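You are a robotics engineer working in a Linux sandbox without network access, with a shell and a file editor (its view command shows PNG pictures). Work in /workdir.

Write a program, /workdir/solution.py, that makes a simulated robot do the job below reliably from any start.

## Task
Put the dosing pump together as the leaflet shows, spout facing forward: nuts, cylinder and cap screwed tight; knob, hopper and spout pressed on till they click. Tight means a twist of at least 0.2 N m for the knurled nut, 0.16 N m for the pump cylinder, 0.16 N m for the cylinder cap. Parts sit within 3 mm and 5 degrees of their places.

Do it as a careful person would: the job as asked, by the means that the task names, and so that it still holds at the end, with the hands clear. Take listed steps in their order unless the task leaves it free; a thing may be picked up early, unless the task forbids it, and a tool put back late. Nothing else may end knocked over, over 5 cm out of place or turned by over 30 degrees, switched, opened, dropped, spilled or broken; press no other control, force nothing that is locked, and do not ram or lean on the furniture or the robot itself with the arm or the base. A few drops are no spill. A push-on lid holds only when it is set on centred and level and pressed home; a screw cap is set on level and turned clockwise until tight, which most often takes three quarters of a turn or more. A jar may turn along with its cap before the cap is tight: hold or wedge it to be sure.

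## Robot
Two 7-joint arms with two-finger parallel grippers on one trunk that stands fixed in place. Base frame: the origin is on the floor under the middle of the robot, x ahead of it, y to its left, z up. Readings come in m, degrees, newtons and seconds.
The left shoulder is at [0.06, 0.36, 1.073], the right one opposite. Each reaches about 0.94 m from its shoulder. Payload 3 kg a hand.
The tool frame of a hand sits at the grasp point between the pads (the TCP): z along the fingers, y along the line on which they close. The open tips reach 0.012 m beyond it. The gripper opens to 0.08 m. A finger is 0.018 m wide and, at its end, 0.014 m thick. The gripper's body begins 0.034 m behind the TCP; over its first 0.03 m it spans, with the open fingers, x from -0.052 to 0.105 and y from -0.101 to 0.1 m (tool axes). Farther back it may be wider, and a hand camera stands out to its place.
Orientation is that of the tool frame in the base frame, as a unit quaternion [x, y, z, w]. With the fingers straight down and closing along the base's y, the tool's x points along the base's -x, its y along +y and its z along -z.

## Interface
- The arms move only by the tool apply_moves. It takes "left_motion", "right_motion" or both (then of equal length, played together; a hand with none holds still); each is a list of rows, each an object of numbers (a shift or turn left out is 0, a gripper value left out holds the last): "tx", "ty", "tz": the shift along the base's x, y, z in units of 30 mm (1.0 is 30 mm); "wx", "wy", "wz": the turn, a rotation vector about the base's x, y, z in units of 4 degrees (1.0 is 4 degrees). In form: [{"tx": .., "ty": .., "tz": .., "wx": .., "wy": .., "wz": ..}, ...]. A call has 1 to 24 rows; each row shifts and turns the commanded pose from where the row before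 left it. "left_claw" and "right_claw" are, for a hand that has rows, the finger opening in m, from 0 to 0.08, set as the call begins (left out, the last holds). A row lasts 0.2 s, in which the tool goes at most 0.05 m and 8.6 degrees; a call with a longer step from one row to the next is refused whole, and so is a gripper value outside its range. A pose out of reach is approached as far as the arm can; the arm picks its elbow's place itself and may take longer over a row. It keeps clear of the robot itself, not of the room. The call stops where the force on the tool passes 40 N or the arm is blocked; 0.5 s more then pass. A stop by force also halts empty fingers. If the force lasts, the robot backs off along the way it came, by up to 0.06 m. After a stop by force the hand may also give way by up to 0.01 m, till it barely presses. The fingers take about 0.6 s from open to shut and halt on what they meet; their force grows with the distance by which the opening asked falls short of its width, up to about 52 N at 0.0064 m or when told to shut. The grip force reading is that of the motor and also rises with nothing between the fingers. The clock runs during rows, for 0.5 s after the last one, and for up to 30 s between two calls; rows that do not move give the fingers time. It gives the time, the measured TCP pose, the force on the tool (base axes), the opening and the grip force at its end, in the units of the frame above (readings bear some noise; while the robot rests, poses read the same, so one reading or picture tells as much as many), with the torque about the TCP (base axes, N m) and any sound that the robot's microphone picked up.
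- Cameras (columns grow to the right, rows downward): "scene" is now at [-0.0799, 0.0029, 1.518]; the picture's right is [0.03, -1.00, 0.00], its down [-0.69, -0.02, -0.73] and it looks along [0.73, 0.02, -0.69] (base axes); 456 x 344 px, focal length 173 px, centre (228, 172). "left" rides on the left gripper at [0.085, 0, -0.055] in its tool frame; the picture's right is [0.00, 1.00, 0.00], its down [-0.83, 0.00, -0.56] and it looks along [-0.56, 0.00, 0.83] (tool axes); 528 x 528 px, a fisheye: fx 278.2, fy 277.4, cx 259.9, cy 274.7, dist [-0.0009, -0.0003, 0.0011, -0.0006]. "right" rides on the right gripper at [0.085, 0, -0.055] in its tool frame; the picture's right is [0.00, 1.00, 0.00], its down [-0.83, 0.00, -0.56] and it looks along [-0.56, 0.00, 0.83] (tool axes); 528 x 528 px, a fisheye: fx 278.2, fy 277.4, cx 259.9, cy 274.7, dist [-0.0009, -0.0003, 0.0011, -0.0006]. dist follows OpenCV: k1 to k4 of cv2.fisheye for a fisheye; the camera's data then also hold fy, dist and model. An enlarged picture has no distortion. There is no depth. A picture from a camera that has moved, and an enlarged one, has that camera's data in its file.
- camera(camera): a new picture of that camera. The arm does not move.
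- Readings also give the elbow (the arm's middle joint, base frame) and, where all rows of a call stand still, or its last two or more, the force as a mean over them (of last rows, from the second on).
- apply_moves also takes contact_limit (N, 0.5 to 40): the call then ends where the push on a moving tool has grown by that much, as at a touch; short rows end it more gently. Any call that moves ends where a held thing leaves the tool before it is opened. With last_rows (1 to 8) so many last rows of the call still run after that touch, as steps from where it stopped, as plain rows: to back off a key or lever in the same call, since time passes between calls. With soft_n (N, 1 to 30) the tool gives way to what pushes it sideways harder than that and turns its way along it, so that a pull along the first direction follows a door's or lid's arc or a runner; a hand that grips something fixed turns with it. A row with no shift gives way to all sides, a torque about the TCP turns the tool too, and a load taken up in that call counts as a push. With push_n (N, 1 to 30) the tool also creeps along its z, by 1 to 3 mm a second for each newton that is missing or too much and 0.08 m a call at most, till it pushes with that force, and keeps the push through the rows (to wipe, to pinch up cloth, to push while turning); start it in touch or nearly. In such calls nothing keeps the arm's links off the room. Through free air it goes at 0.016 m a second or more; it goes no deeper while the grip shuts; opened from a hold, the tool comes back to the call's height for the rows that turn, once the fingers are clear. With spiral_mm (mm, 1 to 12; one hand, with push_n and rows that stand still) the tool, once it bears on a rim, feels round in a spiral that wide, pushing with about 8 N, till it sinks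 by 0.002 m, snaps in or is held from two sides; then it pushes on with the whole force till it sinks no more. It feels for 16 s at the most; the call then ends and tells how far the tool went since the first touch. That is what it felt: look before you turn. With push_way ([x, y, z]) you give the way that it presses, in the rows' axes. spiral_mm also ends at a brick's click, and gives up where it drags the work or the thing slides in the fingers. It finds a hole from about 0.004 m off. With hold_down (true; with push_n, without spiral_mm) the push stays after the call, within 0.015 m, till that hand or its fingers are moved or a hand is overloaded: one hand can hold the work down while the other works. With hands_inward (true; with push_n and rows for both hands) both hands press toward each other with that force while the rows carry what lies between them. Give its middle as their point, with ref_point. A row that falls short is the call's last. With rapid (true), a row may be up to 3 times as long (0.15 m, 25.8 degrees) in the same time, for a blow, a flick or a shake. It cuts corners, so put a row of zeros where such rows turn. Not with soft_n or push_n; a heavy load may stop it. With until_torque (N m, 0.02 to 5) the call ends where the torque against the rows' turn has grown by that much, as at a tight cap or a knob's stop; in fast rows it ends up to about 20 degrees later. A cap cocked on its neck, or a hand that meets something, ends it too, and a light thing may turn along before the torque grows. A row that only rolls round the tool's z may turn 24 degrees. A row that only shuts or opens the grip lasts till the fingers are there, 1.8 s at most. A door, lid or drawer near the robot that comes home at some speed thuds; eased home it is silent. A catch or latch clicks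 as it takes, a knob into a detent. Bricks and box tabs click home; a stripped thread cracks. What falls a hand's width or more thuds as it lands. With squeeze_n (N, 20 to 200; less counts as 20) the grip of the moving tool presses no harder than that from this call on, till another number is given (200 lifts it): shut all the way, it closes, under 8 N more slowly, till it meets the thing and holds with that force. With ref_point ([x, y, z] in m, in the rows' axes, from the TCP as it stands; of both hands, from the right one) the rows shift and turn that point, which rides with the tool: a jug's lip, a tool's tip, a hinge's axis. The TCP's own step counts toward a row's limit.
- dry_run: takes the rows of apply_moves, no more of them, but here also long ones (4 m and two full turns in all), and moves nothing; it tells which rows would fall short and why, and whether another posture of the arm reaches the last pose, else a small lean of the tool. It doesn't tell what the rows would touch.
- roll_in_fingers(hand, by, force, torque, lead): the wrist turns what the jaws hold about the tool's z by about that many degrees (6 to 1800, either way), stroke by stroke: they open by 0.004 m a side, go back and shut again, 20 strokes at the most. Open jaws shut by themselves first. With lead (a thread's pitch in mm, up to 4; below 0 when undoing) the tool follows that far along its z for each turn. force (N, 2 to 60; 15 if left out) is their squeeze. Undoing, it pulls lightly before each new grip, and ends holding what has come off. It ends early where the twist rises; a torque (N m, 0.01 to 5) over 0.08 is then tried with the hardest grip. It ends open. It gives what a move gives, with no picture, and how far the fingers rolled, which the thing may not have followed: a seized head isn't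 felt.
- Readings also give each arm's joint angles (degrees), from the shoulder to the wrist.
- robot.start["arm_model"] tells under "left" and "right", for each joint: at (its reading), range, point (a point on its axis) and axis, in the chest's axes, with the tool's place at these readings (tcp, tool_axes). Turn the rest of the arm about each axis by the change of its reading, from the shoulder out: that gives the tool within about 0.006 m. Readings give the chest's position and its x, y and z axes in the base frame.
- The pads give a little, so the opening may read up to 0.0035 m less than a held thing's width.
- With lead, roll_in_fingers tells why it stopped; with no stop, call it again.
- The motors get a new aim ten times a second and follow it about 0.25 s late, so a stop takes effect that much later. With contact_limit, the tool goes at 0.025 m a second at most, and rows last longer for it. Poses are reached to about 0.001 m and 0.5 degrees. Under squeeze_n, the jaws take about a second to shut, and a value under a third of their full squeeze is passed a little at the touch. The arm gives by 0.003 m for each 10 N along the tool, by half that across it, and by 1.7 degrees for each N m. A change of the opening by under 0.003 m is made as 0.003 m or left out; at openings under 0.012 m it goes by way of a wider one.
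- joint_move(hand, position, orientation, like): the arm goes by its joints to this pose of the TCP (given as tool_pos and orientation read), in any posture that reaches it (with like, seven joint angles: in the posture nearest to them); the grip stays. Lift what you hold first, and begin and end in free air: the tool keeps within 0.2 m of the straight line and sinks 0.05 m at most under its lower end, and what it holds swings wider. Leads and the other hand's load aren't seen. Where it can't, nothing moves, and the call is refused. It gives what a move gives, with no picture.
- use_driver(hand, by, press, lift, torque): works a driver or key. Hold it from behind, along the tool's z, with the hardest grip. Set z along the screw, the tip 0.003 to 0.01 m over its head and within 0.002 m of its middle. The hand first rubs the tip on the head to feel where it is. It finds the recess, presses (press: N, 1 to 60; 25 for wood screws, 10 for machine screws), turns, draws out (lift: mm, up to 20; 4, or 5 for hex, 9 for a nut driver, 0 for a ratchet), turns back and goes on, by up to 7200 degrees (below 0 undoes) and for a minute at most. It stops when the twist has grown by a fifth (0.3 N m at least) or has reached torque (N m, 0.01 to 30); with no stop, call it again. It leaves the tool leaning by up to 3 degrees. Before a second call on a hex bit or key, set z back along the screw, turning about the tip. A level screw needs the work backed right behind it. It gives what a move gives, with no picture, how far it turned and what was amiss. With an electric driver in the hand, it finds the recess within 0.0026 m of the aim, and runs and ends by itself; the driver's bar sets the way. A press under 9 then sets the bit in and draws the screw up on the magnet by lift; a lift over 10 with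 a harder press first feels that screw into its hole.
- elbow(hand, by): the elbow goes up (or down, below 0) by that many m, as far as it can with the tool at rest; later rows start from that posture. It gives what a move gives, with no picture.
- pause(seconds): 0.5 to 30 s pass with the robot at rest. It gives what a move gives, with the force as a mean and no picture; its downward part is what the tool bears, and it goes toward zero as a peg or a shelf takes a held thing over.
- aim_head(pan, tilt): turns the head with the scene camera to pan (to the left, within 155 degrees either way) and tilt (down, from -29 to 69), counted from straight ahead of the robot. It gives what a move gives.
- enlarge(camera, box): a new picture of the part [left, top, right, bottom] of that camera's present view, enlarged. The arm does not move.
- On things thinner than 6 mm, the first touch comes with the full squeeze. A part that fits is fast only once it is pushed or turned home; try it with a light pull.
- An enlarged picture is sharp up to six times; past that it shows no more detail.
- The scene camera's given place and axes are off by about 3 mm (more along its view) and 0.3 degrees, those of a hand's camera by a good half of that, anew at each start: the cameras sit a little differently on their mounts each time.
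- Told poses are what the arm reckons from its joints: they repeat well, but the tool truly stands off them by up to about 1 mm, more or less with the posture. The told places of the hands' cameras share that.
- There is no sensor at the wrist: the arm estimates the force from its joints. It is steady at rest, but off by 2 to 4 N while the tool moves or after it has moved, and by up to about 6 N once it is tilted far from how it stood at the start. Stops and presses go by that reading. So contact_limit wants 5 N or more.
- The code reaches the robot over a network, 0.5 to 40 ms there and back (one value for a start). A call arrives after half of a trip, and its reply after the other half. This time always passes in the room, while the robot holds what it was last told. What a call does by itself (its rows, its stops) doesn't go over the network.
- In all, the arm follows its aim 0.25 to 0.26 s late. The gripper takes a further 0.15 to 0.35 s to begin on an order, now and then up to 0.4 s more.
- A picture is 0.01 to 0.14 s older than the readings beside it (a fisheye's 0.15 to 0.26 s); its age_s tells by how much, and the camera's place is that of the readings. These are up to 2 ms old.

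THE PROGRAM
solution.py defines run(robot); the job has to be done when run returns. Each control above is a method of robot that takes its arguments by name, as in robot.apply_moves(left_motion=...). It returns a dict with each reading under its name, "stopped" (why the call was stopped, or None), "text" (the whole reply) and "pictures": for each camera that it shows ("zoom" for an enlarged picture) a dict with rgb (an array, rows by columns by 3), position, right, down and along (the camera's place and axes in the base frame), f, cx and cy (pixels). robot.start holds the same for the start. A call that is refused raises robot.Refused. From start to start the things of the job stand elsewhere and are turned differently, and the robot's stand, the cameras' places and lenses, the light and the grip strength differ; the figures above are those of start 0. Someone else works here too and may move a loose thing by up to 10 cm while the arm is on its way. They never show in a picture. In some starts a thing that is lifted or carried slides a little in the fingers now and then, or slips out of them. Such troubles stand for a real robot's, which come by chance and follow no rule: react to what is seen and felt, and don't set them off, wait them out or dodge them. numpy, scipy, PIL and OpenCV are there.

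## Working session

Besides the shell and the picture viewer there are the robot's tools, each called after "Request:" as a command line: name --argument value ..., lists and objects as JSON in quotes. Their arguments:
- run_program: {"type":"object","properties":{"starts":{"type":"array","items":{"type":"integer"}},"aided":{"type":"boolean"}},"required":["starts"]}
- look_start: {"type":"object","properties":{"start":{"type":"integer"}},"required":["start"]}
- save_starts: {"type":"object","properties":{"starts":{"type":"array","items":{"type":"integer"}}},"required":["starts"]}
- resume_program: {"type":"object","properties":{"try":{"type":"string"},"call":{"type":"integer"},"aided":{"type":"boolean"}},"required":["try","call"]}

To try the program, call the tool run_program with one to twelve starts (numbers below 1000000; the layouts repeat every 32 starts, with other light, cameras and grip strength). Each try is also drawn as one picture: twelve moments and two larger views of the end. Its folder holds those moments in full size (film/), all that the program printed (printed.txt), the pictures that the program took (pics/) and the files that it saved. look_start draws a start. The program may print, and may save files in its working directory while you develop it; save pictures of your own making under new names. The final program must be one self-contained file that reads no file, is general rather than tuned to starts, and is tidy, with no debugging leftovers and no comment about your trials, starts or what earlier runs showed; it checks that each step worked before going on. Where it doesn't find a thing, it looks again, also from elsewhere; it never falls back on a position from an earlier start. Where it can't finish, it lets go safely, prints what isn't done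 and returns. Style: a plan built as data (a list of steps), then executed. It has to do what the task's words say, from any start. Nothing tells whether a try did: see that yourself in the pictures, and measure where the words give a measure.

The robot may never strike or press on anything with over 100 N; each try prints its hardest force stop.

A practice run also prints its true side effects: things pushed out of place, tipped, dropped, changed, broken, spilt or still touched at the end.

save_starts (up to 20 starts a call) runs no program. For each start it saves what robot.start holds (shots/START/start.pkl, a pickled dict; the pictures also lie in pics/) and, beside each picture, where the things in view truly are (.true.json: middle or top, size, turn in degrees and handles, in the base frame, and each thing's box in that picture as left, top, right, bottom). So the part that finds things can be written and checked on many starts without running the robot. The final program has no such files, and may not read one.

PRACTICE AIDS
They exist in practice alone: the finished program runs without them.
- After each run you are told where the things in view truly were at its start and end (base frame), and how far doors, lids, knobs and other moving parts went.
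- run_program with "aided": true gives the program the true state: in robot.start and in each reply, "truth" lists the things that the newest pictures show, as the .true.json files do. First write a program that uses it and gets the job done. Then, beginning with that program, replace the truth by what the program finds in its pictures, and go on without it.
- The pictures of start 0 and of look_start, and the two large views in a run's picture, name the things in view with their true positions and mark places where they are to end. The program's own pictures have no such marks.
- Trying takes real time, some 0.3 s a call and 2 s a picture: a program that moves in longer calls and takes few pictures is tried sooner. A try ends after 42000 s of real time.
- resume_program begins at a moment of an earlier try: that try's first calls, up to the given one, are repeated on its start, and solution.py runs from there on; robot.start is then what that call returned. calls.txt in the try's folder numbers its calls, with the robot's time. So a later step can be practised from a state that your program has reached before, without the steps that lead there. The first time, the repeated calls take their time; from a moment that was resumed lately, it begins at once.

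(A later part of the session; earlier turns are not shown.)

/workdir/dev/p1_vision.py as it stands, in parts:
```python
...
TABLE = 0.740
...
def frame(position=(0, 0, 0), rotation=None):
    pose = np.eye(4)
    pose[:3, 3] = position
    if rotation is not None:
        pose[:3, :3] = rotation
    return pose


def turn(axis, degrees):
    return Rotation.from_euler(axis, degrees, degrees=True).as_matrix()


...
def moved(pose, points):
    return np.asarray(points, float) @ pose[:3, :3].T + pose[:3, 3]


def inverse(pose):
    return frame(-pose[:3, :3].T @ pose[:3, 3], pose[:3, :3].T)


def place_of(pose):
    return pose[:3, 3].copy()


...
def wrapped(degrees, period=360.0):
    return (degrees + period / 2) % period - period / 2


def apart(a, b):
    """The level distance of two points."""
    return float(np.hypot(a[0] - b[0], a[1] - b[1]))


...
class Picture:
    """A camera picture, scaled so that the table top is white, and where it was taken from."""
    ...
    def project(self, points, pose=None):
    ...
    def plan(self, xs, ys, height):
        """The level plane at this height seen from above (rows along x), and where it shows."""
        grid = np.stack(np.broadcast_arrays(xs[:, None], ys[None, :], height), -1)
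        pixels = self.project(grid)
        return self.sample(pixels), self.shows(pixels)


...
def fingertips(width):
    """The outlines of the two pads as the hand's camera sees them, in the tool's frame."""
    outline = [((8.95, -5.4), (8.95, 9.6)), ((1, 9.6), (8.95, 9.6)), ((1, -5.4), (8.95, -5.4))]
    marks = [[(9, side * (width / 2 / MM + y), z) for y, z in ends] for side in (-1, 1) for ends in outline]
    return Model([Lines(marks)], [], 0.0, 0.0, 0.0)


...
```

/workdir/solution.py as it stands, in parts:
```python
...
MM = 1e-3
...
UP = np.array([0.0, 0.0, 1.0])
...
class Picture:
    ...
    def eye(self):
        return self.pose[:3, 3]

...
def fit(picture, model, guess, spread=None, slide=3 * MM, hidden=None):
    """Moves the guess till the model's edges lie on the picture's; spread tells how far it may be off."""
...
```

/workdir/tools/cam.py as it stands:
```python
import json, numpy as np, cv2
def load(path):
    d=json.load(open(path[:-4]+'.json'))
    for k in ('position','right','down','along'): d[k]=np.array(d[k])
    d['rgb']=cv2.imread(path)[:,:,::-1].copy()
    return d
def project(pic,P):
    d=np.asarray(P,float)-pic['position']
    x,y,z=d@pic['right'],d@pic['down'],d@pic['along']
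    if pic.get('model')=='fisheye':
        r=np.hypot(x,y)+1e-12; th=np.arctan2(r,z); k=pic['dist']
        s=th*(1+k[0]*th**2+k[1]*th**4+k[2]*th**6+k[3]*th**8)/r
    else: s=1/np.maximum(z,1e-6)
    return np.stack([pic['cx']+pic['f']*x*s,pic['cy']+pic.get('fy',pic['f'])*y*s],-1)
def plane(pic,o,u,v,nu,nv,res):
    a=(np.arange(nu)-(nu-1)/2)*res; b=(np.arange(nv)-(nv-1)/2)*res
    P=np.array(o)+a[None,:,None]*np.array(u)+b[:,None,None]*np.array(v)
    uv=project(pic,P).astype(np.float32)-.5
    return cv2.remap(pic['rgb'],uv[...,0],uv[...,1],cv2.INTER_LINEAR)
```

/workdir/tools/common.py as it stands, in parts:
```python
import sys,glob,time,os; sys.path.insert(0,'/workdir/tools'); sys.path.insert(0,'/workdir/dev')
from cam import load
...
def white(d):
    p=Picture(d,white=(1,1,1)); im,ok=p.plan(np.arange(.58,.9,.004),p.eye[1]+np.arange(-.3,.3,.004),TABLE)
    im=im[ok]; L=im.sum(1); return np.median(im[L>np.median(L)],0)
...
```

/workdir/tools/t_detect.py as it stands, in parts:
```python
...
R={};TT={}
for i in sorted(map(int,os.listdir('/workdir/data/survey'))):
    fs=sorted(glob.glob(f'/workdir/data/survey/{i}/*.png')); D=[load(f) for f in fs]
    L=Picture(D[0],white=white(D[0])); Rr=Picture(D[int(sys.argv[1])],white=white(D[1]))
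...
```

```bash
cd /workdir && cat runs/027_start0/printed.txt | cut -c1-330; cat dev/x9.py dev/x10.py dev/x11.py | cut -c1-220 | head -90
```

```text
 aligned [-0.5 -0.7  0.4] [ 0.2 -0.2  0.2]
touch [0.6195 0.004  0.8824] F [-0.7  2.4  0.4] | stopped in row 1 (right hand): the force on the tool changed by as much as was asked; the commanded pose now lies on the row's line, as far along as the tool got ['stopped', 'text', 't', 'stopped in row 1 (right hand)', 'truth', 'pictures'] [0.2848, -0.2621, 1.288]
 press [0.6198 0.0041 0.8822] F [-1.4  1.5  5.5] |  ['stopped', 'text', 't', 'truth', 'pictures'] [0.285, -0.261, 1.2879]
 press [0.62   0.0043 0.8822] F [-4.4 -0.4 11.3] |  ['stopped', 'text', 't', 'truth', 'pictures'] [0.2859, -0.261, 1.2871]
 press [0.6199 0.0044 0.8821] F [-4.6 -2.7 15.3] |  ['stopped', 'text', 't', 'truth', 'pictures'] [0.2859, -0.261, 1.2871]
 press [0.62   0.0044 0.882 ] F [-6.2 -1.8 21.3] |  ['stopped', 'text', 't', 'truth', 'pictures'] [0.2859, -0.261, 1.2871]
 press [0.6201 0.0046 0.8819] F [-7.4 -2.  26.9] |  ['stopped', 'text', 't', 'truth', 'pictures'] [0.286, -0.2611, 1.2861]
 press [0.6197 0.0041 0.8811] F [-10.3  -5.1  29.6] | heard: snap ['stopped', 'text', 't', 'heard', 'truth', 'pictures'] [0.286, -0.2611, 1.287]
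 press [0.6197 0.0041 0.8811] F [-4.1  0.1  2.8] | stops so far: 1, the hardest at 43 N / stopped in row 2 (right hand): the force on the tool passed its limit at 43 N (the readings are from after the stop); the commanded pose is now the measured one ['stopped', 'text', 't', 'stops so far', 'stopped in row 2 (right hand)', 'trut
[([0.619, 0.005, 0.843], 9.0, 0)]
pull [0.6197 0.0041 0.8811] F [ -1.4   3.  -17.3] | stops so far: 1, the hardest at 43 N ['stopped', 'text', 't', 'stops so far', 'truth', 'pictures'] [0.286, -0.2619, 1.2879]
[([0.619, 0.005, 0.843], 9.0, 0)]
spout at [ 0.79  -0.34   0.745] yaw 6.13 tilt 1.19 sup 0.76 col 0.97
down p [ 0.7947 -0.3366  0.7935] e [1.3, -0.1, 7.5] F [0.2, 2.2, 0.4] w 0.0403 stops so far: 1, the hardest at 43 N
shut p [ 0.7947 -0.3366  0.7935] e [1.3, -0.1, 7.5] F [0.2, 2.2, 0.1] w 0.0185 stops so far: 1, the hardest at 43 N
held at [0.6144 0.1155 0.834 ] yaw 90.56 tilt 1.04 sup 0.55 col 1.00
cov at [0.6169 0.0594 0.7872] yaw 92.43 tilt 0.10 sup 0.66 col 0.79
 aligned [-0.4  0.5  6.7] [-0.2 -0.2 -0.3]
enter [0.611  0.1181 0.8474] F [-1.2  2.6  0.6] | stops so far: 1, the hardest at 43 N ['stopped', 'text', 't', 'stops so far', 'truth', 'pictures'] [0.314, -0.217, 1.2191]
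[0.6148 0.115  0.7989] [([0.635, 0.116, 0.82], 96.0, 2)]
 press [0.6111 0.1182 0.8463] F [-1.6  1.7  1.9] | stops so far: 1, the hardest at 43 N ['stopped', 'text', 't', 'stops so far', 'truth', 'pictures'] [0.3152, -0.2158, 1.2189]
 press [0.6112 0.1183 0.8461] F [-3.5  0.5  8.2] | stops so far: 1, the hardest at 43 N ['stopped', 'text', 't', 'stops so far', 'truth', 'pictures'] [0.3152, -0.2158, 1.2189]
 press [0.6113 0.1185 0.846 ] F [-5.6 -0.7 14. ] | stops so far: 1, the hardest at 43 N ['stopped', 'text', 't', 'stops so far', 'truth', 'pictures'] [0.315, -0.2162, 1.2182]
 press [0.6111 0.1187 0.8459] F [-5.3 -1.6 16.9] | stops so far: 1, the hardest at 43 N ['stopped', 'text', 't', 'stops so far', 'truth', 'pictures'] [0.3139, -0.2161, 1.2189]
 press [0.61   0.1184 0.8449] F [-9.1 -7.2 23.1] | heard: snap / stops so far: 1, the hardest at 43 N ['stopped', 'text', 't', 'heard', 'stops so far', 'truth', 'pictures'] [0.3139, -0.2161, 1.2189]
 press [0.6101 0.1184 0.8449] F [-7.8 -5.7 26.5] | stops so far: 1, the hardest at 43 N ['stopped', 'text', 't', 'stops so far', 'truth', 'pictures'] [0.3139, -0.2161, 1.2189]
 press [0.6101 0.1185 0.8448] F [-9.6 -7.7 31.7] | stops so far: 1, the hardest at 43 N ['stopped', 'text', 't', 'stops so far', 'truth', 'pictures'] [0.314, -0.2149, 1.2179]
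 press [0.6103 0.1182 0.8411] F [-12.6  -7.9  31. ] | stops so far: 1, the hardest at 43 N ['stopped', 'text', 't', 'stops so far', 'truth', 'pictures'] [0.3148, -0.215, 1.216]
[([0.634, 0.117, 0.819], 96.0, 0)]
 aligned [ 0.9 -0.3 -9.3] [0.8 0.2 0.3]
roll {'by': 90, 'force': 15, 'torque': 0.25, 'lead': 1.5} dt 12.6 [0.617  0.0587 0.8783] yaw 90 w 0.0618 [-0.1  0.5 -1. ] ['stops so far: 1, the hardest at 43 N', 'fingers rolled: 0.0', 'strokes: 2', 'stopped: the twist at the wrist rose to the torque asked for']
[([0.617, 0.06, 0.872], -84.0, 0)]
def run(robot):
    S,L,R=hands(robot,'s6'); c=S['cover']
    for p in ([0.6129,0.1524,0.8277],[0.6211,-0.0341,0.8322-.003]):
        R.move(frame([*R.aim[:2,3],.88],pointing(0)),frame([p[0],p[1],.88],pointing(0)),claw=.04); align(R,frame(p,pointing(0)))
        for i in range(4):
            roll(R,by=1800,force=15,torque=.3,lead=1.25); print(tru(robot,'nut'))
            if R.reply['stopped']: break
    m=MODELS['cylinder']; near=(.841,-.186)
    R.move(raised(R.aim,.08),frame([near[0]-.03,near[1],.93],pointing(0)),still=2,claw=.055)
    p=find(R,'cylinder',near)
    grip=pick(R,p,.815,0,.055)
    goal=upright((c@frame([0,0,.020]))[:3,3])
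    R.move(raised(R.aim,.11),raised(goal,.025)@inverse(grip),still=2)
    grip=inhand(R,m,grip,'held')
    c=measure(R,MODELS['cover'],c,'cov')
    goal=upright((c@frame([0,0,.020]))[:3,3])
    align(R,raised(goal,.003)@inverse(grip))
    R.move(raised(R.aim,-.018),contact_limit=8,stride=.003); say(R,'enter'); print((R.pose@grip)[:3,3],tru(robot,'cylinder'))
    keep(R.closeup(box_of(m,R.pose@grip)),[],'on')
    for i in range(4):
        roll(R,by=1800,force=15,torque=.25,lead=1.5); print(tru(robot,'cylinder'))
        if R.reply['stopped']: break
    R.move(raised(R.aim,.05),still=2)
    save(S,L,R,'s7')
def cam_c(h):
    d=h.last_picture
    print(' c',((inverse(h.pose)@frame(d['position']))[:3,3]*1e3-[85,0,-55]).round(1),'yaw %.0f'%yaw_of(h.pose@frame(rotation=DOWN)),h.pose[:3,3])
def spin(h,deg,step=24,**k):
    n=int(np.ceil(abs(deg)/step)); t0=h.reply['t']
    rows=[{}]+[{'wz':-deg/n/4}]*n
    r=h.read(h.robot.apply_moves(**{h.side+'_motion':rows},**k))
    h.aim=h.pose.copy() if r['stopped'] else frame(h.aim[:3,3],turn('z',-deg)@h.aim[:3,:3])
    print('spin',deg,'dt %.1f'%(r['t']-t0),h.pose[:3,3],'q7',r[h.side+'_joint angles'][6],'F',h.force,'T',r[h.side+'_wrist_torque'],'w',h.width,(r['stopped'] or '')[:90])
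def run(robot):
    S,L,R=hands(robot,'s7'); c=S['cover']
    R.move(raised(R.aim,.03),frame([.62,.0,.96],pointing(0)),claw=.08,still=1)
    old=R.camera.copy(); s=R.calibrate(); print('cal',s.support,(R.camera-old)[:3,3]*1e3); cam_c(R)
    c=measure(R,MODELS['cover'],c,'cov',spread=np.array([.003,.003,.003,.3,.3,1])); cam_c(R)
    cyl=measure(R,MODELS['cylinder'],upright((c@frame([0,0,.010]))[:3,3]),'cyl',spread=np.array([.001,.001,.003,.1,.1,.001]))
    m=MODELS['piston']; near=(.851,-.261)
    R.move(frame([near[0]-.03,near[1],.93],pointing(0)),still=1,claw=.035)
    p=find(R,'piston',near); cam_c(R)
    grip=pick(R,p,.835,0,.035)
    goal=upright([*cyl[:2,3],.873])
    R.move(raised(R.aim,.15),raised(goal,.015)@inverse(grip),still=1)
    grip=inhand(R,m,grip,'held'); cam_c(R)
    cyl=measure(R,MODELS['cylinder'],cyl,'cyl'); goal=upright([*cyl[:2,3],.873])
    align(R,raised(goal,.003)@inverse(grip))
    R.move(raised(R.aim,-.074),contact_limit=10,stride=.005); say(R,'enter'); print((R.pose@grip)[:3,3],tru(robot,'piston'))
    R.move(claw=.03,still=1); R.move(raised(R.aim,.06),still=1); print(tru(robot,'piston'))
    m=MODELS['cap']; near=(.775,-.194)
    R.move(frame([near[0],near[1],.96],pointing(0)),frame([near[0],near[1],.86],pointing(0)),still=1,claw=.06)
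    p=find(R,'cap',near)
    grip=pick(R,p,.765,0,.06)
    goal=upright([*cyl[:2,3],.873])
    R.move(raised(R.aim,.17),raised(goal,.055)@inverse(grip),still=1)
    grip=inhand(R,m,grip,'held')
    cyl=measure(R,MODELS['cylinder'],cyl,'cyl'); goal=upright([*cyl[:2,3],.873])
    align(R,raised(goal,.045)@inverse(grip))
    R.move(raised(R.aim,-.062),contact_limit=8,stride=.005); say(R,'enter'); print((R.pose@grip)[:3,3],tru(robot,'cap'))
    spin(R,120); print(tru(robot,'cap'))
    keep(R.view(),[],'capon')
    save(S,L,R,'s8')
def run(robot):
    S,L,R=hands(robot,'s8'); R.aim=R.pose.copy(); c=S['cover']; m=MODELS['cap']
    grip=inverse(R.pose)@upright([.6177,.0598,.9291])
    R.move(frame([.004,0,.012])@R.aim,still=1)
    grip=inhand(R,m,grip,'held')
    cap=R.pose@grip
    hid=lambda p:m.shapes[0].contains(moved(inverse(cap),p))
    rod=Model([Lathe([(0,0),(5,0),(5,28),(4,28),(4,37),(3,38),(0,38)])],[],0,.038,.005)
    tip=measure(R,rod,upright([.6165,.0597,.874]),'rod',hidden=hid)
    goal=upright([*tip[:2,3],.873])
    align(R,raised(goal,.043)@inverse(grip))
    R.move(raised(R.aim,-.056),contact_limit=6,stride=.005); say(R,'enter'); print((R.pose@grip)[:3,3],tru(robot,'cap'))
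    if (R.pose@grip)[2,3]>.88:
        R.move(still=3,push_n=6,spiral_mm=3); R.aim=R.pose.copy(); say(R,'spiral'); print((R.pose@grip)[:3,3],tru(robot,'cap'))
    spin(R,72,until_torque=.15); print(tru(robot,'cap'))
    for i in range(5):
        spin(R,-288,right_claw=.049); spin(R,288,right_claw=0,squeeze_n=20,until_torque=.15); print(tru(robot,'cap'))
        if R.reply['stopped']: break
    spin(R,-1,right_claw=.049); spin(R,-40 if R.reply['right_joint angles'][6]>-150 else 1); spin(R,1,right_claw=0,squeeze_n=200)
    for i in range(9):
        spin(R,6,step=3); print(tru(robot,'cap'),tru(robot,'pump cyl'))
        if abs(R.reply['right_wrist_torque'][2])>.9: break
    R.move(claw=.055,still=1); R.move(raised(R.aim,.07)); R.move(frame(R.aim[:3,3],pointing(90)),frame(R.aim[:3,3],pointing(0)),still=1)
    keep(R.closeup(box_of(MODELS['piston'],upright([.617,.06,.812]),.03)),[],'capdone')
    save(S,L,R,'s9')
```

```bash
cd /workdir && cat > /tmp/pl.py <<'E'
import sys; sys.path.insert(0,'/workdir/tools')
from common import *
ims=[]
xs=np.arange(1.25,.45,-.003); ys=np.arange(.75,-.75,-.003)
for i in sorted(map(int,os.listdir('/workdir/data/survey'))):
    fs=sorted(glob.glob(f'/workdir/data/survey/{i}/*.png')); D=[load(f) for f in fs]
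    L=Picture(D[0],white=white(D[0])); R=Picture(D[1],white=white(D[1]))
    a,_=L.plan(xs,ys,TABLE); b,_=R.plan(xs,ys,TABLE)
    im=np.where((ys>0.08)[None,:,None],a,b); im=np.clip(im*175,0,255).astype(np.uint8).copy()
    for x in (.6,.8,1.0): cv2.line(im,(0,int((1.25-x)/.003)),(499,int((1.25-x)/.003)),(255,0,255),1)
    cv2.putText(im,str(i),(3,15),0,.6,(255,255,0),2)
    ims.append(im)
ims.append(ims[0]*0)
cv2.imwrite('/tmp/a.png',np.vstack([np.hstack(ims[k:k+3]) for k in range(0,12,3)])[:,:,::-1])
E
python3 /tmp/pl.py
```

```text
(no output)
```

View /tmp/a.png

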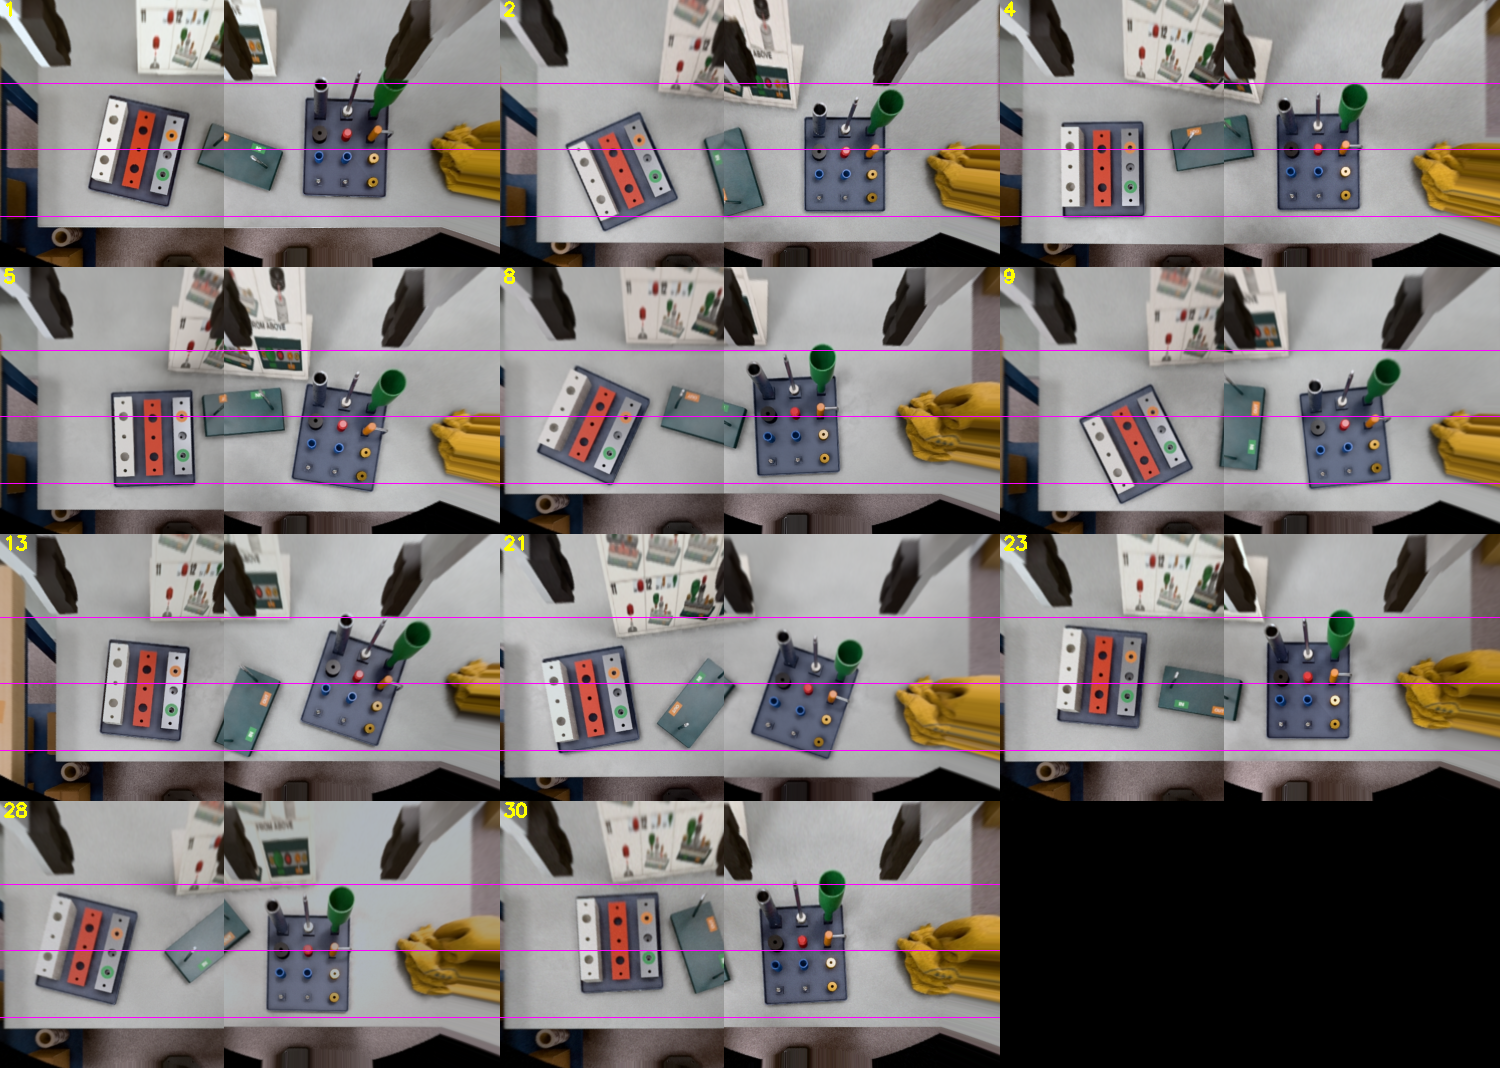

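```bash
cd /workdir && grep -l "drag\|stud" dev/*.py; grep -n -i -A14 "def drag" dev/*.py | cut -c1-230 | head -70; cat dev/x7.py dev/x8.py | cut -c1-200 | head -70
```

```text
dev/x6.py
def run(robot):
    S,L,R=hands(robot,'s4'); m=MODELS['gasket']; grip,goal=S['grip'],S['goal']
    for dx,dy,w in [(2.2,0,0),(0,-2.5,0),(-2,2,0),(1.5,0,.7)]:
        g=frame([dx*MM,dy*MM,0])@goal@upright([0,0,0],w)
        align(L,g@inverse(grip))
        L.move(raised(L.aim,-.015),contact_limit=6,stride=.003); t0=L.reply['t']
        print(dx,dy,'z %.4f'%(L.pose@grip)[2,3],bool(L.reply['stopped']))
        r=L.read(robot.apply_moves(left_motion=[{}]*3,push_n=8,spiral_mm=4)); L.aim=L.pose.copy()
        print(r['t']-t0,(L.pose@grip)[:3,3],r['text'].split('\n')[-1],r['stopped'])
        L.move(raised(L.aim,.826-(L.pose@grip)[2,3]),stride=.005,still=2)
        grip=inhand(L,m,grip,'held')
    align(L,goal@inverse(grip))
    L.move(raised(L.aim,-.036),contact_limit=10,stride=.003); say(L); print((L.pose@grip)[:3,3])
    L.move(claw=.07,still=3); L.move(raised(L.aim,.10),still=2)
    S['stand']=upright(goal[:3,3],yaw_of(goal)+180)
    measure(L,MODELS['gasket'],upright([*goal[:2,3],.784],yaw_of(goal)),'placed',spread=np.array([.003,.003,.003,1,1,2]))
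    grip,goal=plate_on(L,S,'cover',.787,.766,40,flip=True)
    L.move(claw=.07,still=3); L.move(raised(L.aim,.10),still=2)
    S['cover']=measure(L,MODELS['cover'],goal,'placed',spread=np.array([.003,.003,.003,1,1,2]))
    L.move(frame([.6,.4,1.0],pointing(0)))
    save(S,L,R,'s5')
def nuts(robot): return [(t['centre'],t['yaw'],t['tilt']) for t in robot.camera(camera='right')['truth'] if 'nut' in t['name']]
def run(robot):
    S,L,R=hands(robot,'s5'); m=MODELS['nut']; c=S['cover']
    for near,u in (((.665,-.363),-.093),((.73,-.354),.093)):
        R.move(raised(R.aim,.05),frame([*near,.86],pointing(0)),still=2,claw=.05)
        p=find(R,'nut',near)
        grip=pick(R,p,.763,0,.05)
        goal=upright((c@frame([u,0,.032]))[:3,3])
        R.move(raised(R.aim,.12),raised(goal,.02)@inverse(grip),still=2)
        grip=inhand(R,m,grip,'held')
        c=measure(R,MODELS['cover'],c,'cov')
        goal=upright((c@frame([u,0,.032]))[:3,3])
        align(R,raised(goal,.003)@inverse(grip))
        R.move(raised(R.aim,-.018),contact_limit=8,stride=.003); say(R,'enter'); print((R.pose@grip)[:3,3])
        keep(R.closeup(box_of(m,R.pose@grip)),[],'on'); print(nuts(robot))
        if u<0:
            for i in range(4):
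                R.move(frame(R.aim[:3,3],turn('z',-25)@R.aim[:3,:3]),push_n=5); R.aim=R.pose.copy(); say(R,'turn'); print(nuts(robot))
        else:
            r=R.read(robot.apply_moves(right_motion=[{}]*3,push_n=8,spiral_mm=3)); R.aim=R.pose.copy(); say(R,'spiral'); print(nuts(robot))
        roll(R,by=1800,force=15,torque=.3,lead=1.25); print(nuts(robot))
        R.move(raised(R.aim,.05),still=2)
        keep(R.closeup(box_of(m,goal)),[],'done')
    save(S,L,R,'s6')
```

```bash
cd /workdir && grep -n "0\.80\|\.8,\|\.80" dev/e[3-6].py dev/x[1-5].py | cut -c1-260 | head -20; cat dev/e6.py | cut -c1-220; cat dev/x6.py | cut -c1-220 | head -30
```

```text
dev/e6.py:8:    b.go('left',[s[0],s[1],.80],R,contact_limit=8)
dev/x1.py:7:    L.move(frame([s[0],s[1],.87],Q),claw=.04); L.move(frame([s[0],s[1],.80],Q),contact_limit=8)
def run(robot):
    b=Bot(robot)
    t=b.truth('pump stand',robot.start)[0]; c=np.array(t['centre']); u=rz(t['yaw'])@[1,0,0]
    print(t)
    s=c+0.093*u
    R=rz(-30)@DOWN
    b.go('left',[s[0],s[1],.87],R,claw=.04)
    b.go('left',[s[0],s[1],.80],R,contact_limit=8)
    b.go('left',claw=0,still=5)
    b.go('left',b.pos('left')+[0,0,.008],contact_limit=25,still=3)
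    b.go('left',b.pos('left')+[-0.14,0.0,0],step=.006,still=3)
    b.go('left',b.pos('left')+[0,0,-.008],contact_limit=25,still=3)
    b.go('left',claw=0.04,still=5)
    b.go('left',b.pos('left')+[0,0,.1])
    print(b.truth('pump stand',b.call('camera',camera='scene')))
    b.go('left',[.5,.4,1.05])
    b.go('right',[.6,-.1,1.05],rz(0)@DOWN)
    b.go('right',[.82,-.07,1.0],ry(-25)@DOWN)
    b.call('camera',camera='right')
    for box in ([130,130,390,390],[130,130,260,260],[260,130,390,260],[130,260,260,390],[260,260,390,390]):
        b.call('enlarge',camera='right',box=box)
STUDM=Model([Lathe(STUD_PROFILE)],[],.065,.065,.004)
def run(robot):
    S,L,R=hands(robot,'s3'); m=MODELS['gasket']
    bl=S['block']
    L.move(frame([*bl[:2,3],.90],pointing(-87)),still=2)
    bl=measure(L,MODELS['block'],bl,'blk')
    s=moved(bl,[-.093,0,.06])
    Q=pointing(0,25); L.move(frame(s-Q@[.085,0,-.055]-Q@[-.56,0,.83]*.075,Q),still=2)
    keep(L.closeup(s),[],'stud')
    b=S['gasket']; y=yaw_of(b)
    L.move(raised(L.aim,.1),frame([*b[:2,3],.90],pointing(y)),claw=.07,still=2)
    b=measure(L,m,b,'g'); grip=pick(L,b,.765,y,.07,20)
    L.move(raised(L.aim,.11),still=2)
    goal=upright([*bl[:2,3],.824],yaw_of(bl))
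    L.move(raised(goal,.02)@inverse(grip),raised(goal,.0)@inverse(grip),still=2)
    grip=inhand(L,m,grip,'held')
    S['grip'],S['goal']=grip,goal
    save(S,L,R,'s4'); robot.pause(seconds=.5)
    for dx,dy in [(0,0),(.7,0),(1.4,0),(2.1,0),(-.7,0),(-1.4,0),(-2.1,0),(0,.7),(0,1.4),(0,2.1),(0,-.7),(0,-1.4),(0,-2.1)]:
        L.move(frame([dx*MM,dy*MM,0])@goal@inverse(grip),still=1); s,w=difference(goal,L.pose@grip)
        L.move(raised(L.aim,-.015),contact_limit=8,stride=.003)
        print(dx,dy,(s*1e3).round(1),w.round(2),'z %.4f'%(L.pose@grip)[2,3],L.force,bool(L.reply['stopped']))
        L.move(raised(L.aim,.824-(L.pose@grip)[2,3]),stride=.005)
    inhand(L,m,grip,'held')
```

```bash
cd /workdir && cp dev/p2_arm.py dev/p2_old.py && cat > dev/p2_arm.py <<'E'


# ---------------------------------------------------------------- the arms

DOWN = np.diag([-1.0, 1.0, -1.0])
ROW_KEYS = ("tx", "ty", "tz", "wx", "wy", "wz")
LEAFLET_LINE = 0.92  # the leaflet stands behind this x
HOPELESS = 20.0      # drawbacks from which on a pose is not used


class Setback(Exception):
    """Something went wrong that another attempt may mend."""


def pointing(yaw, lean=0.0):
    """The tool's rotation with the fingers down, leaning by lean toward the bearing yaw."""
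    return turn("z", yaw) @ turn("y", -lean) @ DOWN


def heading(poses):
    return np.degrees(np.arctan2(-poses[..., 0, 1], poses[..., 1, 1]))


def lean_of(pose):
    forward, _, upward = turn("z", -heading(pose)) @ pose[:3, 2]
    return float(np.degrees(np.arctan2(forward, -upward)))


def raised(pose, height):
    return frame(UP * height) @ pose


def difference(start, end):
    """The shift (m) and the rotation vector (degrees), in base axes, from one pose to another."""
    return end[:3, 3] - start[:3, 3], np.degrees(Rotation.from_matrix(end[:3, :3] @ start[:3, :3].T).as_rotvec())


def carried(poses, points):
    """The points as each of several poses carries them."""
    return np.einsum("nij,pj->npi", poses[:, :3, :3], points) + poses[:, None, :3, 3]


def lattice(xs, ys, zs):
    return np.stack(np.meshgrid(xs, ys, zs), -1).reshape(-1, 3) * MM


def finger_points(width):
    inner = width / 2 / MM
    return np.vstack([lattice((-9, 0, 9), np.outer((-1, 1), (inner, inner + 14 + 0.3 * (12 - z))), z)
                      for z in (12, -3, -18, -33)])


BODY_POINTS = np.vstack([lattice((-21, -10, 0, 10, 21), np.linspace(-101, 101, 21), -34),
                         lattice((-21, 21), np.linspace(-101, 101, 21), -75),
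                         lattice((-53, -40, -28), (-16, 0, 16), (-44, -80)),
                         lattice((35, 50, 68, 86, 105), (-15, 0, 15), (-40, -80))])


def beside_and_above(points, posts):
    """How far points are from the sides, and over the tops, of upright posts (rows of x, y, radius, top)."""
    offsets = points[..., None, :] - posts[:, [0, 1, 3]]
    return np.hypot(offsets[..., 0], offsets[..., 1]) - posts[:, 2], offsets[..., 2]


def gaps(points, posts):
    """How far each set of points keeps from the posts."""
    return np.maximum(*beside_and_above(points, posts)).min((-1, -2), initial=1.0)


def lack(value, wanted, unit):
    """A cost that grows with how far a value falls short of what is wanted."""
    return (np.maximum(wanted - value, 0) / unit) ** 2


class Hand:
    """One arm with its gripper and camera; obstacles() gives the posts that it has to keep clear of."""

    def __init__(self, robot, side, obstacles):
        self.robot, self.side, self.obstacles = robot, side, obstacles
        self.sign = 1 if side == "left" else -1
        self.shoulder = np.array([0.06, 0.36 * self.sign, 1.073])
        self.read(robot.start)
        self.aim = self.pose.copy()
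        self.lens = Picture(robot.start["pictures"][side])
        self.camera = inverse(self.pose) @ self.lens.pose
        self.white = np.ones(3)
        self.load = None

    def read(self, reply):
        rotation = Rotation.from_quat(reply[f"{self.side}_orientation"]).as_matrix()
        self.pose = frame(reply[f"{self.side}_tool_pos"], rotation)
        self.force = np.array(reply[f"{self.side}_force"])
        self.width = reply[f"{self.side}_width"]
        self.wrist = self.sign * (reply[f"{self.side}_joint angles"][6] + 45)
        self.heard = str(reply.get("heard", ""))
        return reply

    # ---- what the arm can do

    def easy_yaw(self, places):
        """The tool's yaw that leaves the wrist in the middle of its range."""
        offsets = places - self.shoulder
        return np.degrees(np.arctan2(offsets[..., 1], offsets[..., 0])) - 45 * self.sign

    def roll(self, poses):
        return wrapped(heading(poses) - self.easy_yaw(poses[..., :3, 3]))

    def reach_to_spare(self, poses):
        along = poses[..., :3, 2]
        flange = poses[..., :3, 3] - 0.207 * along - self.shoulder
        return 0.719 - np.hypot((flange * along).sum(-1), np.linalg.norm(np.cross(flange, along), axis=-1) - 0.088)

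    def drawbacks(self, poses, width, posts, watched=None):
        """For each tool pose a cost: for a stretched arm, a wrung wrist, a tight spot and a blocked view."""
        posts = posts[np.linalg.norm(posts[:, :2] - poses[:, :2, 3].mean(0), axis=1) < 0.2]
        body = carried(poses, BODY_POINTS)
        reach = np.minimum(self.reach_to_spare(poses), self.reach_to_spare(raised(poses, 0.18)) + 5 * MM)
        cost = (lack(reach, 16 * MM, 3.3 * MM) + lack(-np.abs(self.roll(poses)), -125, 6)
                + lack(gaps(body, posts), 10 * MM, 2.1 * MM)
                + lack(gaps(carried(poses, finger_points(width)), posts), 5 * MM, 1.5 * MM)
                + lack(body[..., 2].min(1), TABLE + 25 * MM, 2.5 * MM)
                + lack(LEAFLET_LINE - body[..., 0].max(1), 0, 15 * MM))
        if watched is not None:
            eyes = (poses @ self.camera)[:, None, :3, 3] + 25 * MM * UP
            cost += 4 * (gaps(eyes + (watched - eyes) * np.linspace(0, 0.7, 12)[:, None], posts) < 3 * MM)
        return cost

    # ---- moving

    def play(self, rows, claw=None, firmly=False, **options):
        """Plays rows and tells whether they were stopped; a stop that wasn't asked for is a setback."""
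        may_stop = firmly or any(name in options for name in ("contact_limit", "until_torque", "push_n"))
        if claw is not None:
            options[f"{self.side}_claw"] = float(np.clip(claw, 0, 0.08))
        for first in range(0, len(rows), 24):
            reply = self.read(self.robot.apply_moves(**{f"{self.side}_motion": rows[first:first + 24]}, **options))
            if reply["stopped"]:
                self.aim = self.pose.copy()
                if not may_stop or "left the tool" in reply["stopped"]:
                    raise Setback(reply["stopped"])
                return True
        return False

    def move(self, *poses, stride=0.035, still=0, **options):
        """Goes through the poses on straight lines."""
        rows = []
        for pose in poses:
            shift, rotation = difference(self.aim, pose)
            count = max(1, int(np.ceil(max(np.linalg.norm(shift) / stride, np.linalg.norm(rotation) / 8.3))))
            rows += [dict(zip(ROW_KEYS, (np.r_[shift / 0.03, rotation / 4] / count).tolist()))] * count
            self.aim = pose.copy()
        return self.play(rows + [{}] * still, **options)

    def rise(self, height, **options):
        return self.move(raised(self.aim, height), **options)

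    def spin(self, degrees, **options):
        """Sets the fingers, then turns the upright tool clockwise about itself."""
        count = max(1, int(np.ceil(abs(degrees) / 24)))
        self.aim = frame(place_of(self.aim), turn("z", -degrees) @ self.aim[:3, :3])
        return self.play([{}] + [{"wz": float(-degrees / count / 4)}] * count, **options)

    def resume_aim(self):
        """At rest in free air: takes the measured pose for the commanded one if the two have come apart."""
        shift, rotation = difference(self.aim, self.pose)
        if np.linalg.norm(shift) > 1.5 * MM or np.linalg.norm(rotation) > 0.9:
            self.aim = self.pose.copy()

    def route(self, goal, count):
        """Poses straight across from the present aim to the goal, at no height, that keep the wrist in range."""
        ends = [np.r_[pose[:2, 3], 0, self.roll(pose), lean_of(pose)] for pose in (self.aim, goal)]
        return np.array([frame(way[:3], pointing(self.easy_yaw(way[:3]) + way[3], way[4]))
                         for way in np.linspace(*ends, count)])

    def travel(self, goal, **options):
        """Goes up as far as need be, across and down to the goal, and comes to rest there."""
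        points = [BODY_POINTS, finger_points(max(self.width, options.get("claw", 0)))]
        if self.load:
            points.append(moved(self.load.grip, self.load.part.sole()))
        points = carried(self.route(goal, 24), np.vstack(points))
        beside, above = beside_and_above(points, self.obstacles())
        height = max(self.aim[2, 3], goal[2, 3], TABLE + 50 * MM - points[..., 2].min(),
                     15 * MM - above[beside < 15 * MM].min(initial=1.0))
        across = raised(self.route(goal, 4), height)
        poses = [pose for pose, end in ((across[0], self.aim), (across[-1], goal)) if height > end[2, 3] + 4 * MM]
        lift = poses[:1] if height > self.aim[2, 3] + 4 * MM else []
        self.move(*lift, *across[1:-1], *poses[len(lift):], goal, still=2, **options)
        self.resume_aim()

    def settle(self, goal):
        """Goes to a near pose as exactly as the arm can."""
        self.move(goal, stride=0.015, still=1)
        for _ in range(2):
            shift, rotation = difference(self.pose, goal)
            if np.hypot(*shift[:2]) < 0.45 * MM and abs(shift[2]) < 1.0 * MM and abs(rotation[2]) < 0.3:
                break
            self.move(frame(place_of(self.aim) + shift, turn("z", rotation[2]) @ self.aim[:3, :3]), still=1)

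    def close_on(self, width, squeeze):
        self.move(claw=0, still=2, squeeze_n=squeeze)
        if abs(self.width - width) > 2.5 * MM:
            raise Setback(f"the jaws shut to {self.width / MM:.0f} mm instead of {width / MM:.0f} mm")

    # ---- seeing

    def view(self):
        """The camera's whole view."""
        data = self.robot.camera(camera=self.side)["pictures"][self.side]
        return Picture(data, self.pose @ self.camera, self.white)

    def closeup(self, points):
        """An enlarged picture that takes in these points."""
        pixels = self.lens.project(points, self.pose @ self.camera)
        low, high = pixels.min(0), pixels.max(0)
        half = float(np.clip((high - low).max() / 2, 44, 190))
        middle = np.clip((low + high) / 2, half + 1, 527 - half)
        box = [int(round(v)) for v in (*(middle - half), *(middle + half))]
        data = self.robot.enlarge(camera=self.side, box=box)["pictures"]["zoom"]
        return Picture(data, self.pose @ self.camera, self.white)

    def calibrate(self):
        """Takes the white from the table top, and the camera's seat from where it shows the open fingertips."""
        self.white = np.ones(3)
        view = self.view()
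        plan, shown = view.plan(np.arange(0.58, 0.9, 4 * MM), view.eye[1] + np.arange(-0.3, 0.3, 4 * MM), TABLE)
        brightness = plan[shown].sum(1)
        self.white = np.median(plan[shown][brightness > np.median(brightness)], 0)
        picture = self.closeup(moved(self.pose, lattice(9, (-60, 60), (-10, 15))))
        seen = fit(picture, fingertips(self.width), self.pose, [3 * MM] * 3 + [0.15] * 3, slide=6 * MM)
        if seen.support > 0.5:
            self.camera = inverse(seen.pose) @ picture.pose

    def hides(self, points):
        """Which points lie within the fingers or the palm."""
        x, y, z = np.moveaxis(moved(inverse(self.pose), points), -1, 0)
        depth = np.abs(y) - self.width / 2
        fingers = (np.abs(x) < 0.011) & (z < 0.013) & (depth > -0.0005) & (depth < 0.016 + 0.3 * (0.012 - z))
        return fingers | ((np.abs(x) < 0.023) & (np.abs(y) < 0.103) & (z < -0.033))
E
python3 - <<'E'
import pickle
d=pickle.load(open('/workdir/shots/0/start.pkl','rb'))
for s in ('left','right'):
    m=d['arm_model'][s]
    print(type(m), m.keys() if isinstance(m,dict) else '')
    print(str(m)[:900])
E
```

```text
<class 'dict'> dict_keys(['at', 'range', 'point', 'axis', 'slides', 'tcp', 'tool_axes'])
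{'at': [20.76, -4.5, 5.23, 133.69, 0.53, 50.76, 25.62], 'range': [[-164.0, 164.0], [-99.0, 99.0], [-164.0, 164.0], [6.0, 174.0], [-164.0, 164.0], [-33.0, 179.0], [-209.0, 119.0]], 'point': [[0.06, 0.36, 0.0], [0.06, 0.36, 0.0], [0.0368, 0.3688, 0.315], [0.1107, 0.3327, 0.3215], [0.4257, 0.1807, 0.1427], [0.4257, 0.1807, 0.1427], [0.5051, 0.1426, 0.0357]], 'axis': [[0.0, 0.0, -1.0], [0.3544, 0.9351, 0.0], [0.0734, -0.0278, -0.9969], [0.438, 0.899, 0.0072], [-0.6986, 0.3353, 0.6321], [0.4327, 0.9016, -0.0001], [-0.0006, 0.0004, 1.0]], 'slides': [False, False, False, False, False, False, False], 'tcp': [0.5051, 0.1426, -0.0643], 'tool_axes': [[-1.0, 0.0002, -0.0006], [0.0002, 1.0, -0.0004], [0.0006, -0.0004, -1.0]]}
<class 'dict'> dict_keys(['at', 'range', 'point', 'axis', 'slides', 'tcp', 'tool_axes'])
{'at': [6.59, -12.42, 6.74, 141.59, 1.9, 50.69, 11.97], 'range': [[-164.0, 164.0], [-99.0, 99.0], [-164.0, 164.0], [6.0, 174.0], [-164.0, 164.0], [-33.0, 179.0], [-209.0, 119.0]], 'point': [[0.06, -0.36, 0.0], [0.06, -0.36, 0.0], [-0.0075, -0.3678, 0.3086], [0.0708, -0.349, 0.3262], [0.4122, -0.2737, 0.1472], [0.4122, -0.2737, 0.1472], [0.4984, -0.2554, 0.0403]], 'axis': [[0.0, 0.0, 1.0], [-0.1148, 0.9934, 0.0], [-0.2137, -0.0247, 0.9766], [-0.2279, 0.9734, -0.0253], [0.7577, 0.161, -0.6325], [-0.2075, 0.9782, 0.0004], [0.0012, 0.0007, -1.0]], 'slides': [False, False, False, False, False, False, False], 'tcp': [0.4986, -0.2553, -0.0597], 'tool_axes': [[-1.0, -0.0001, -0.0012], [-0.0001, 1.0, 0.0007], [0.0012, 0.0007, -1.0]]}
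```

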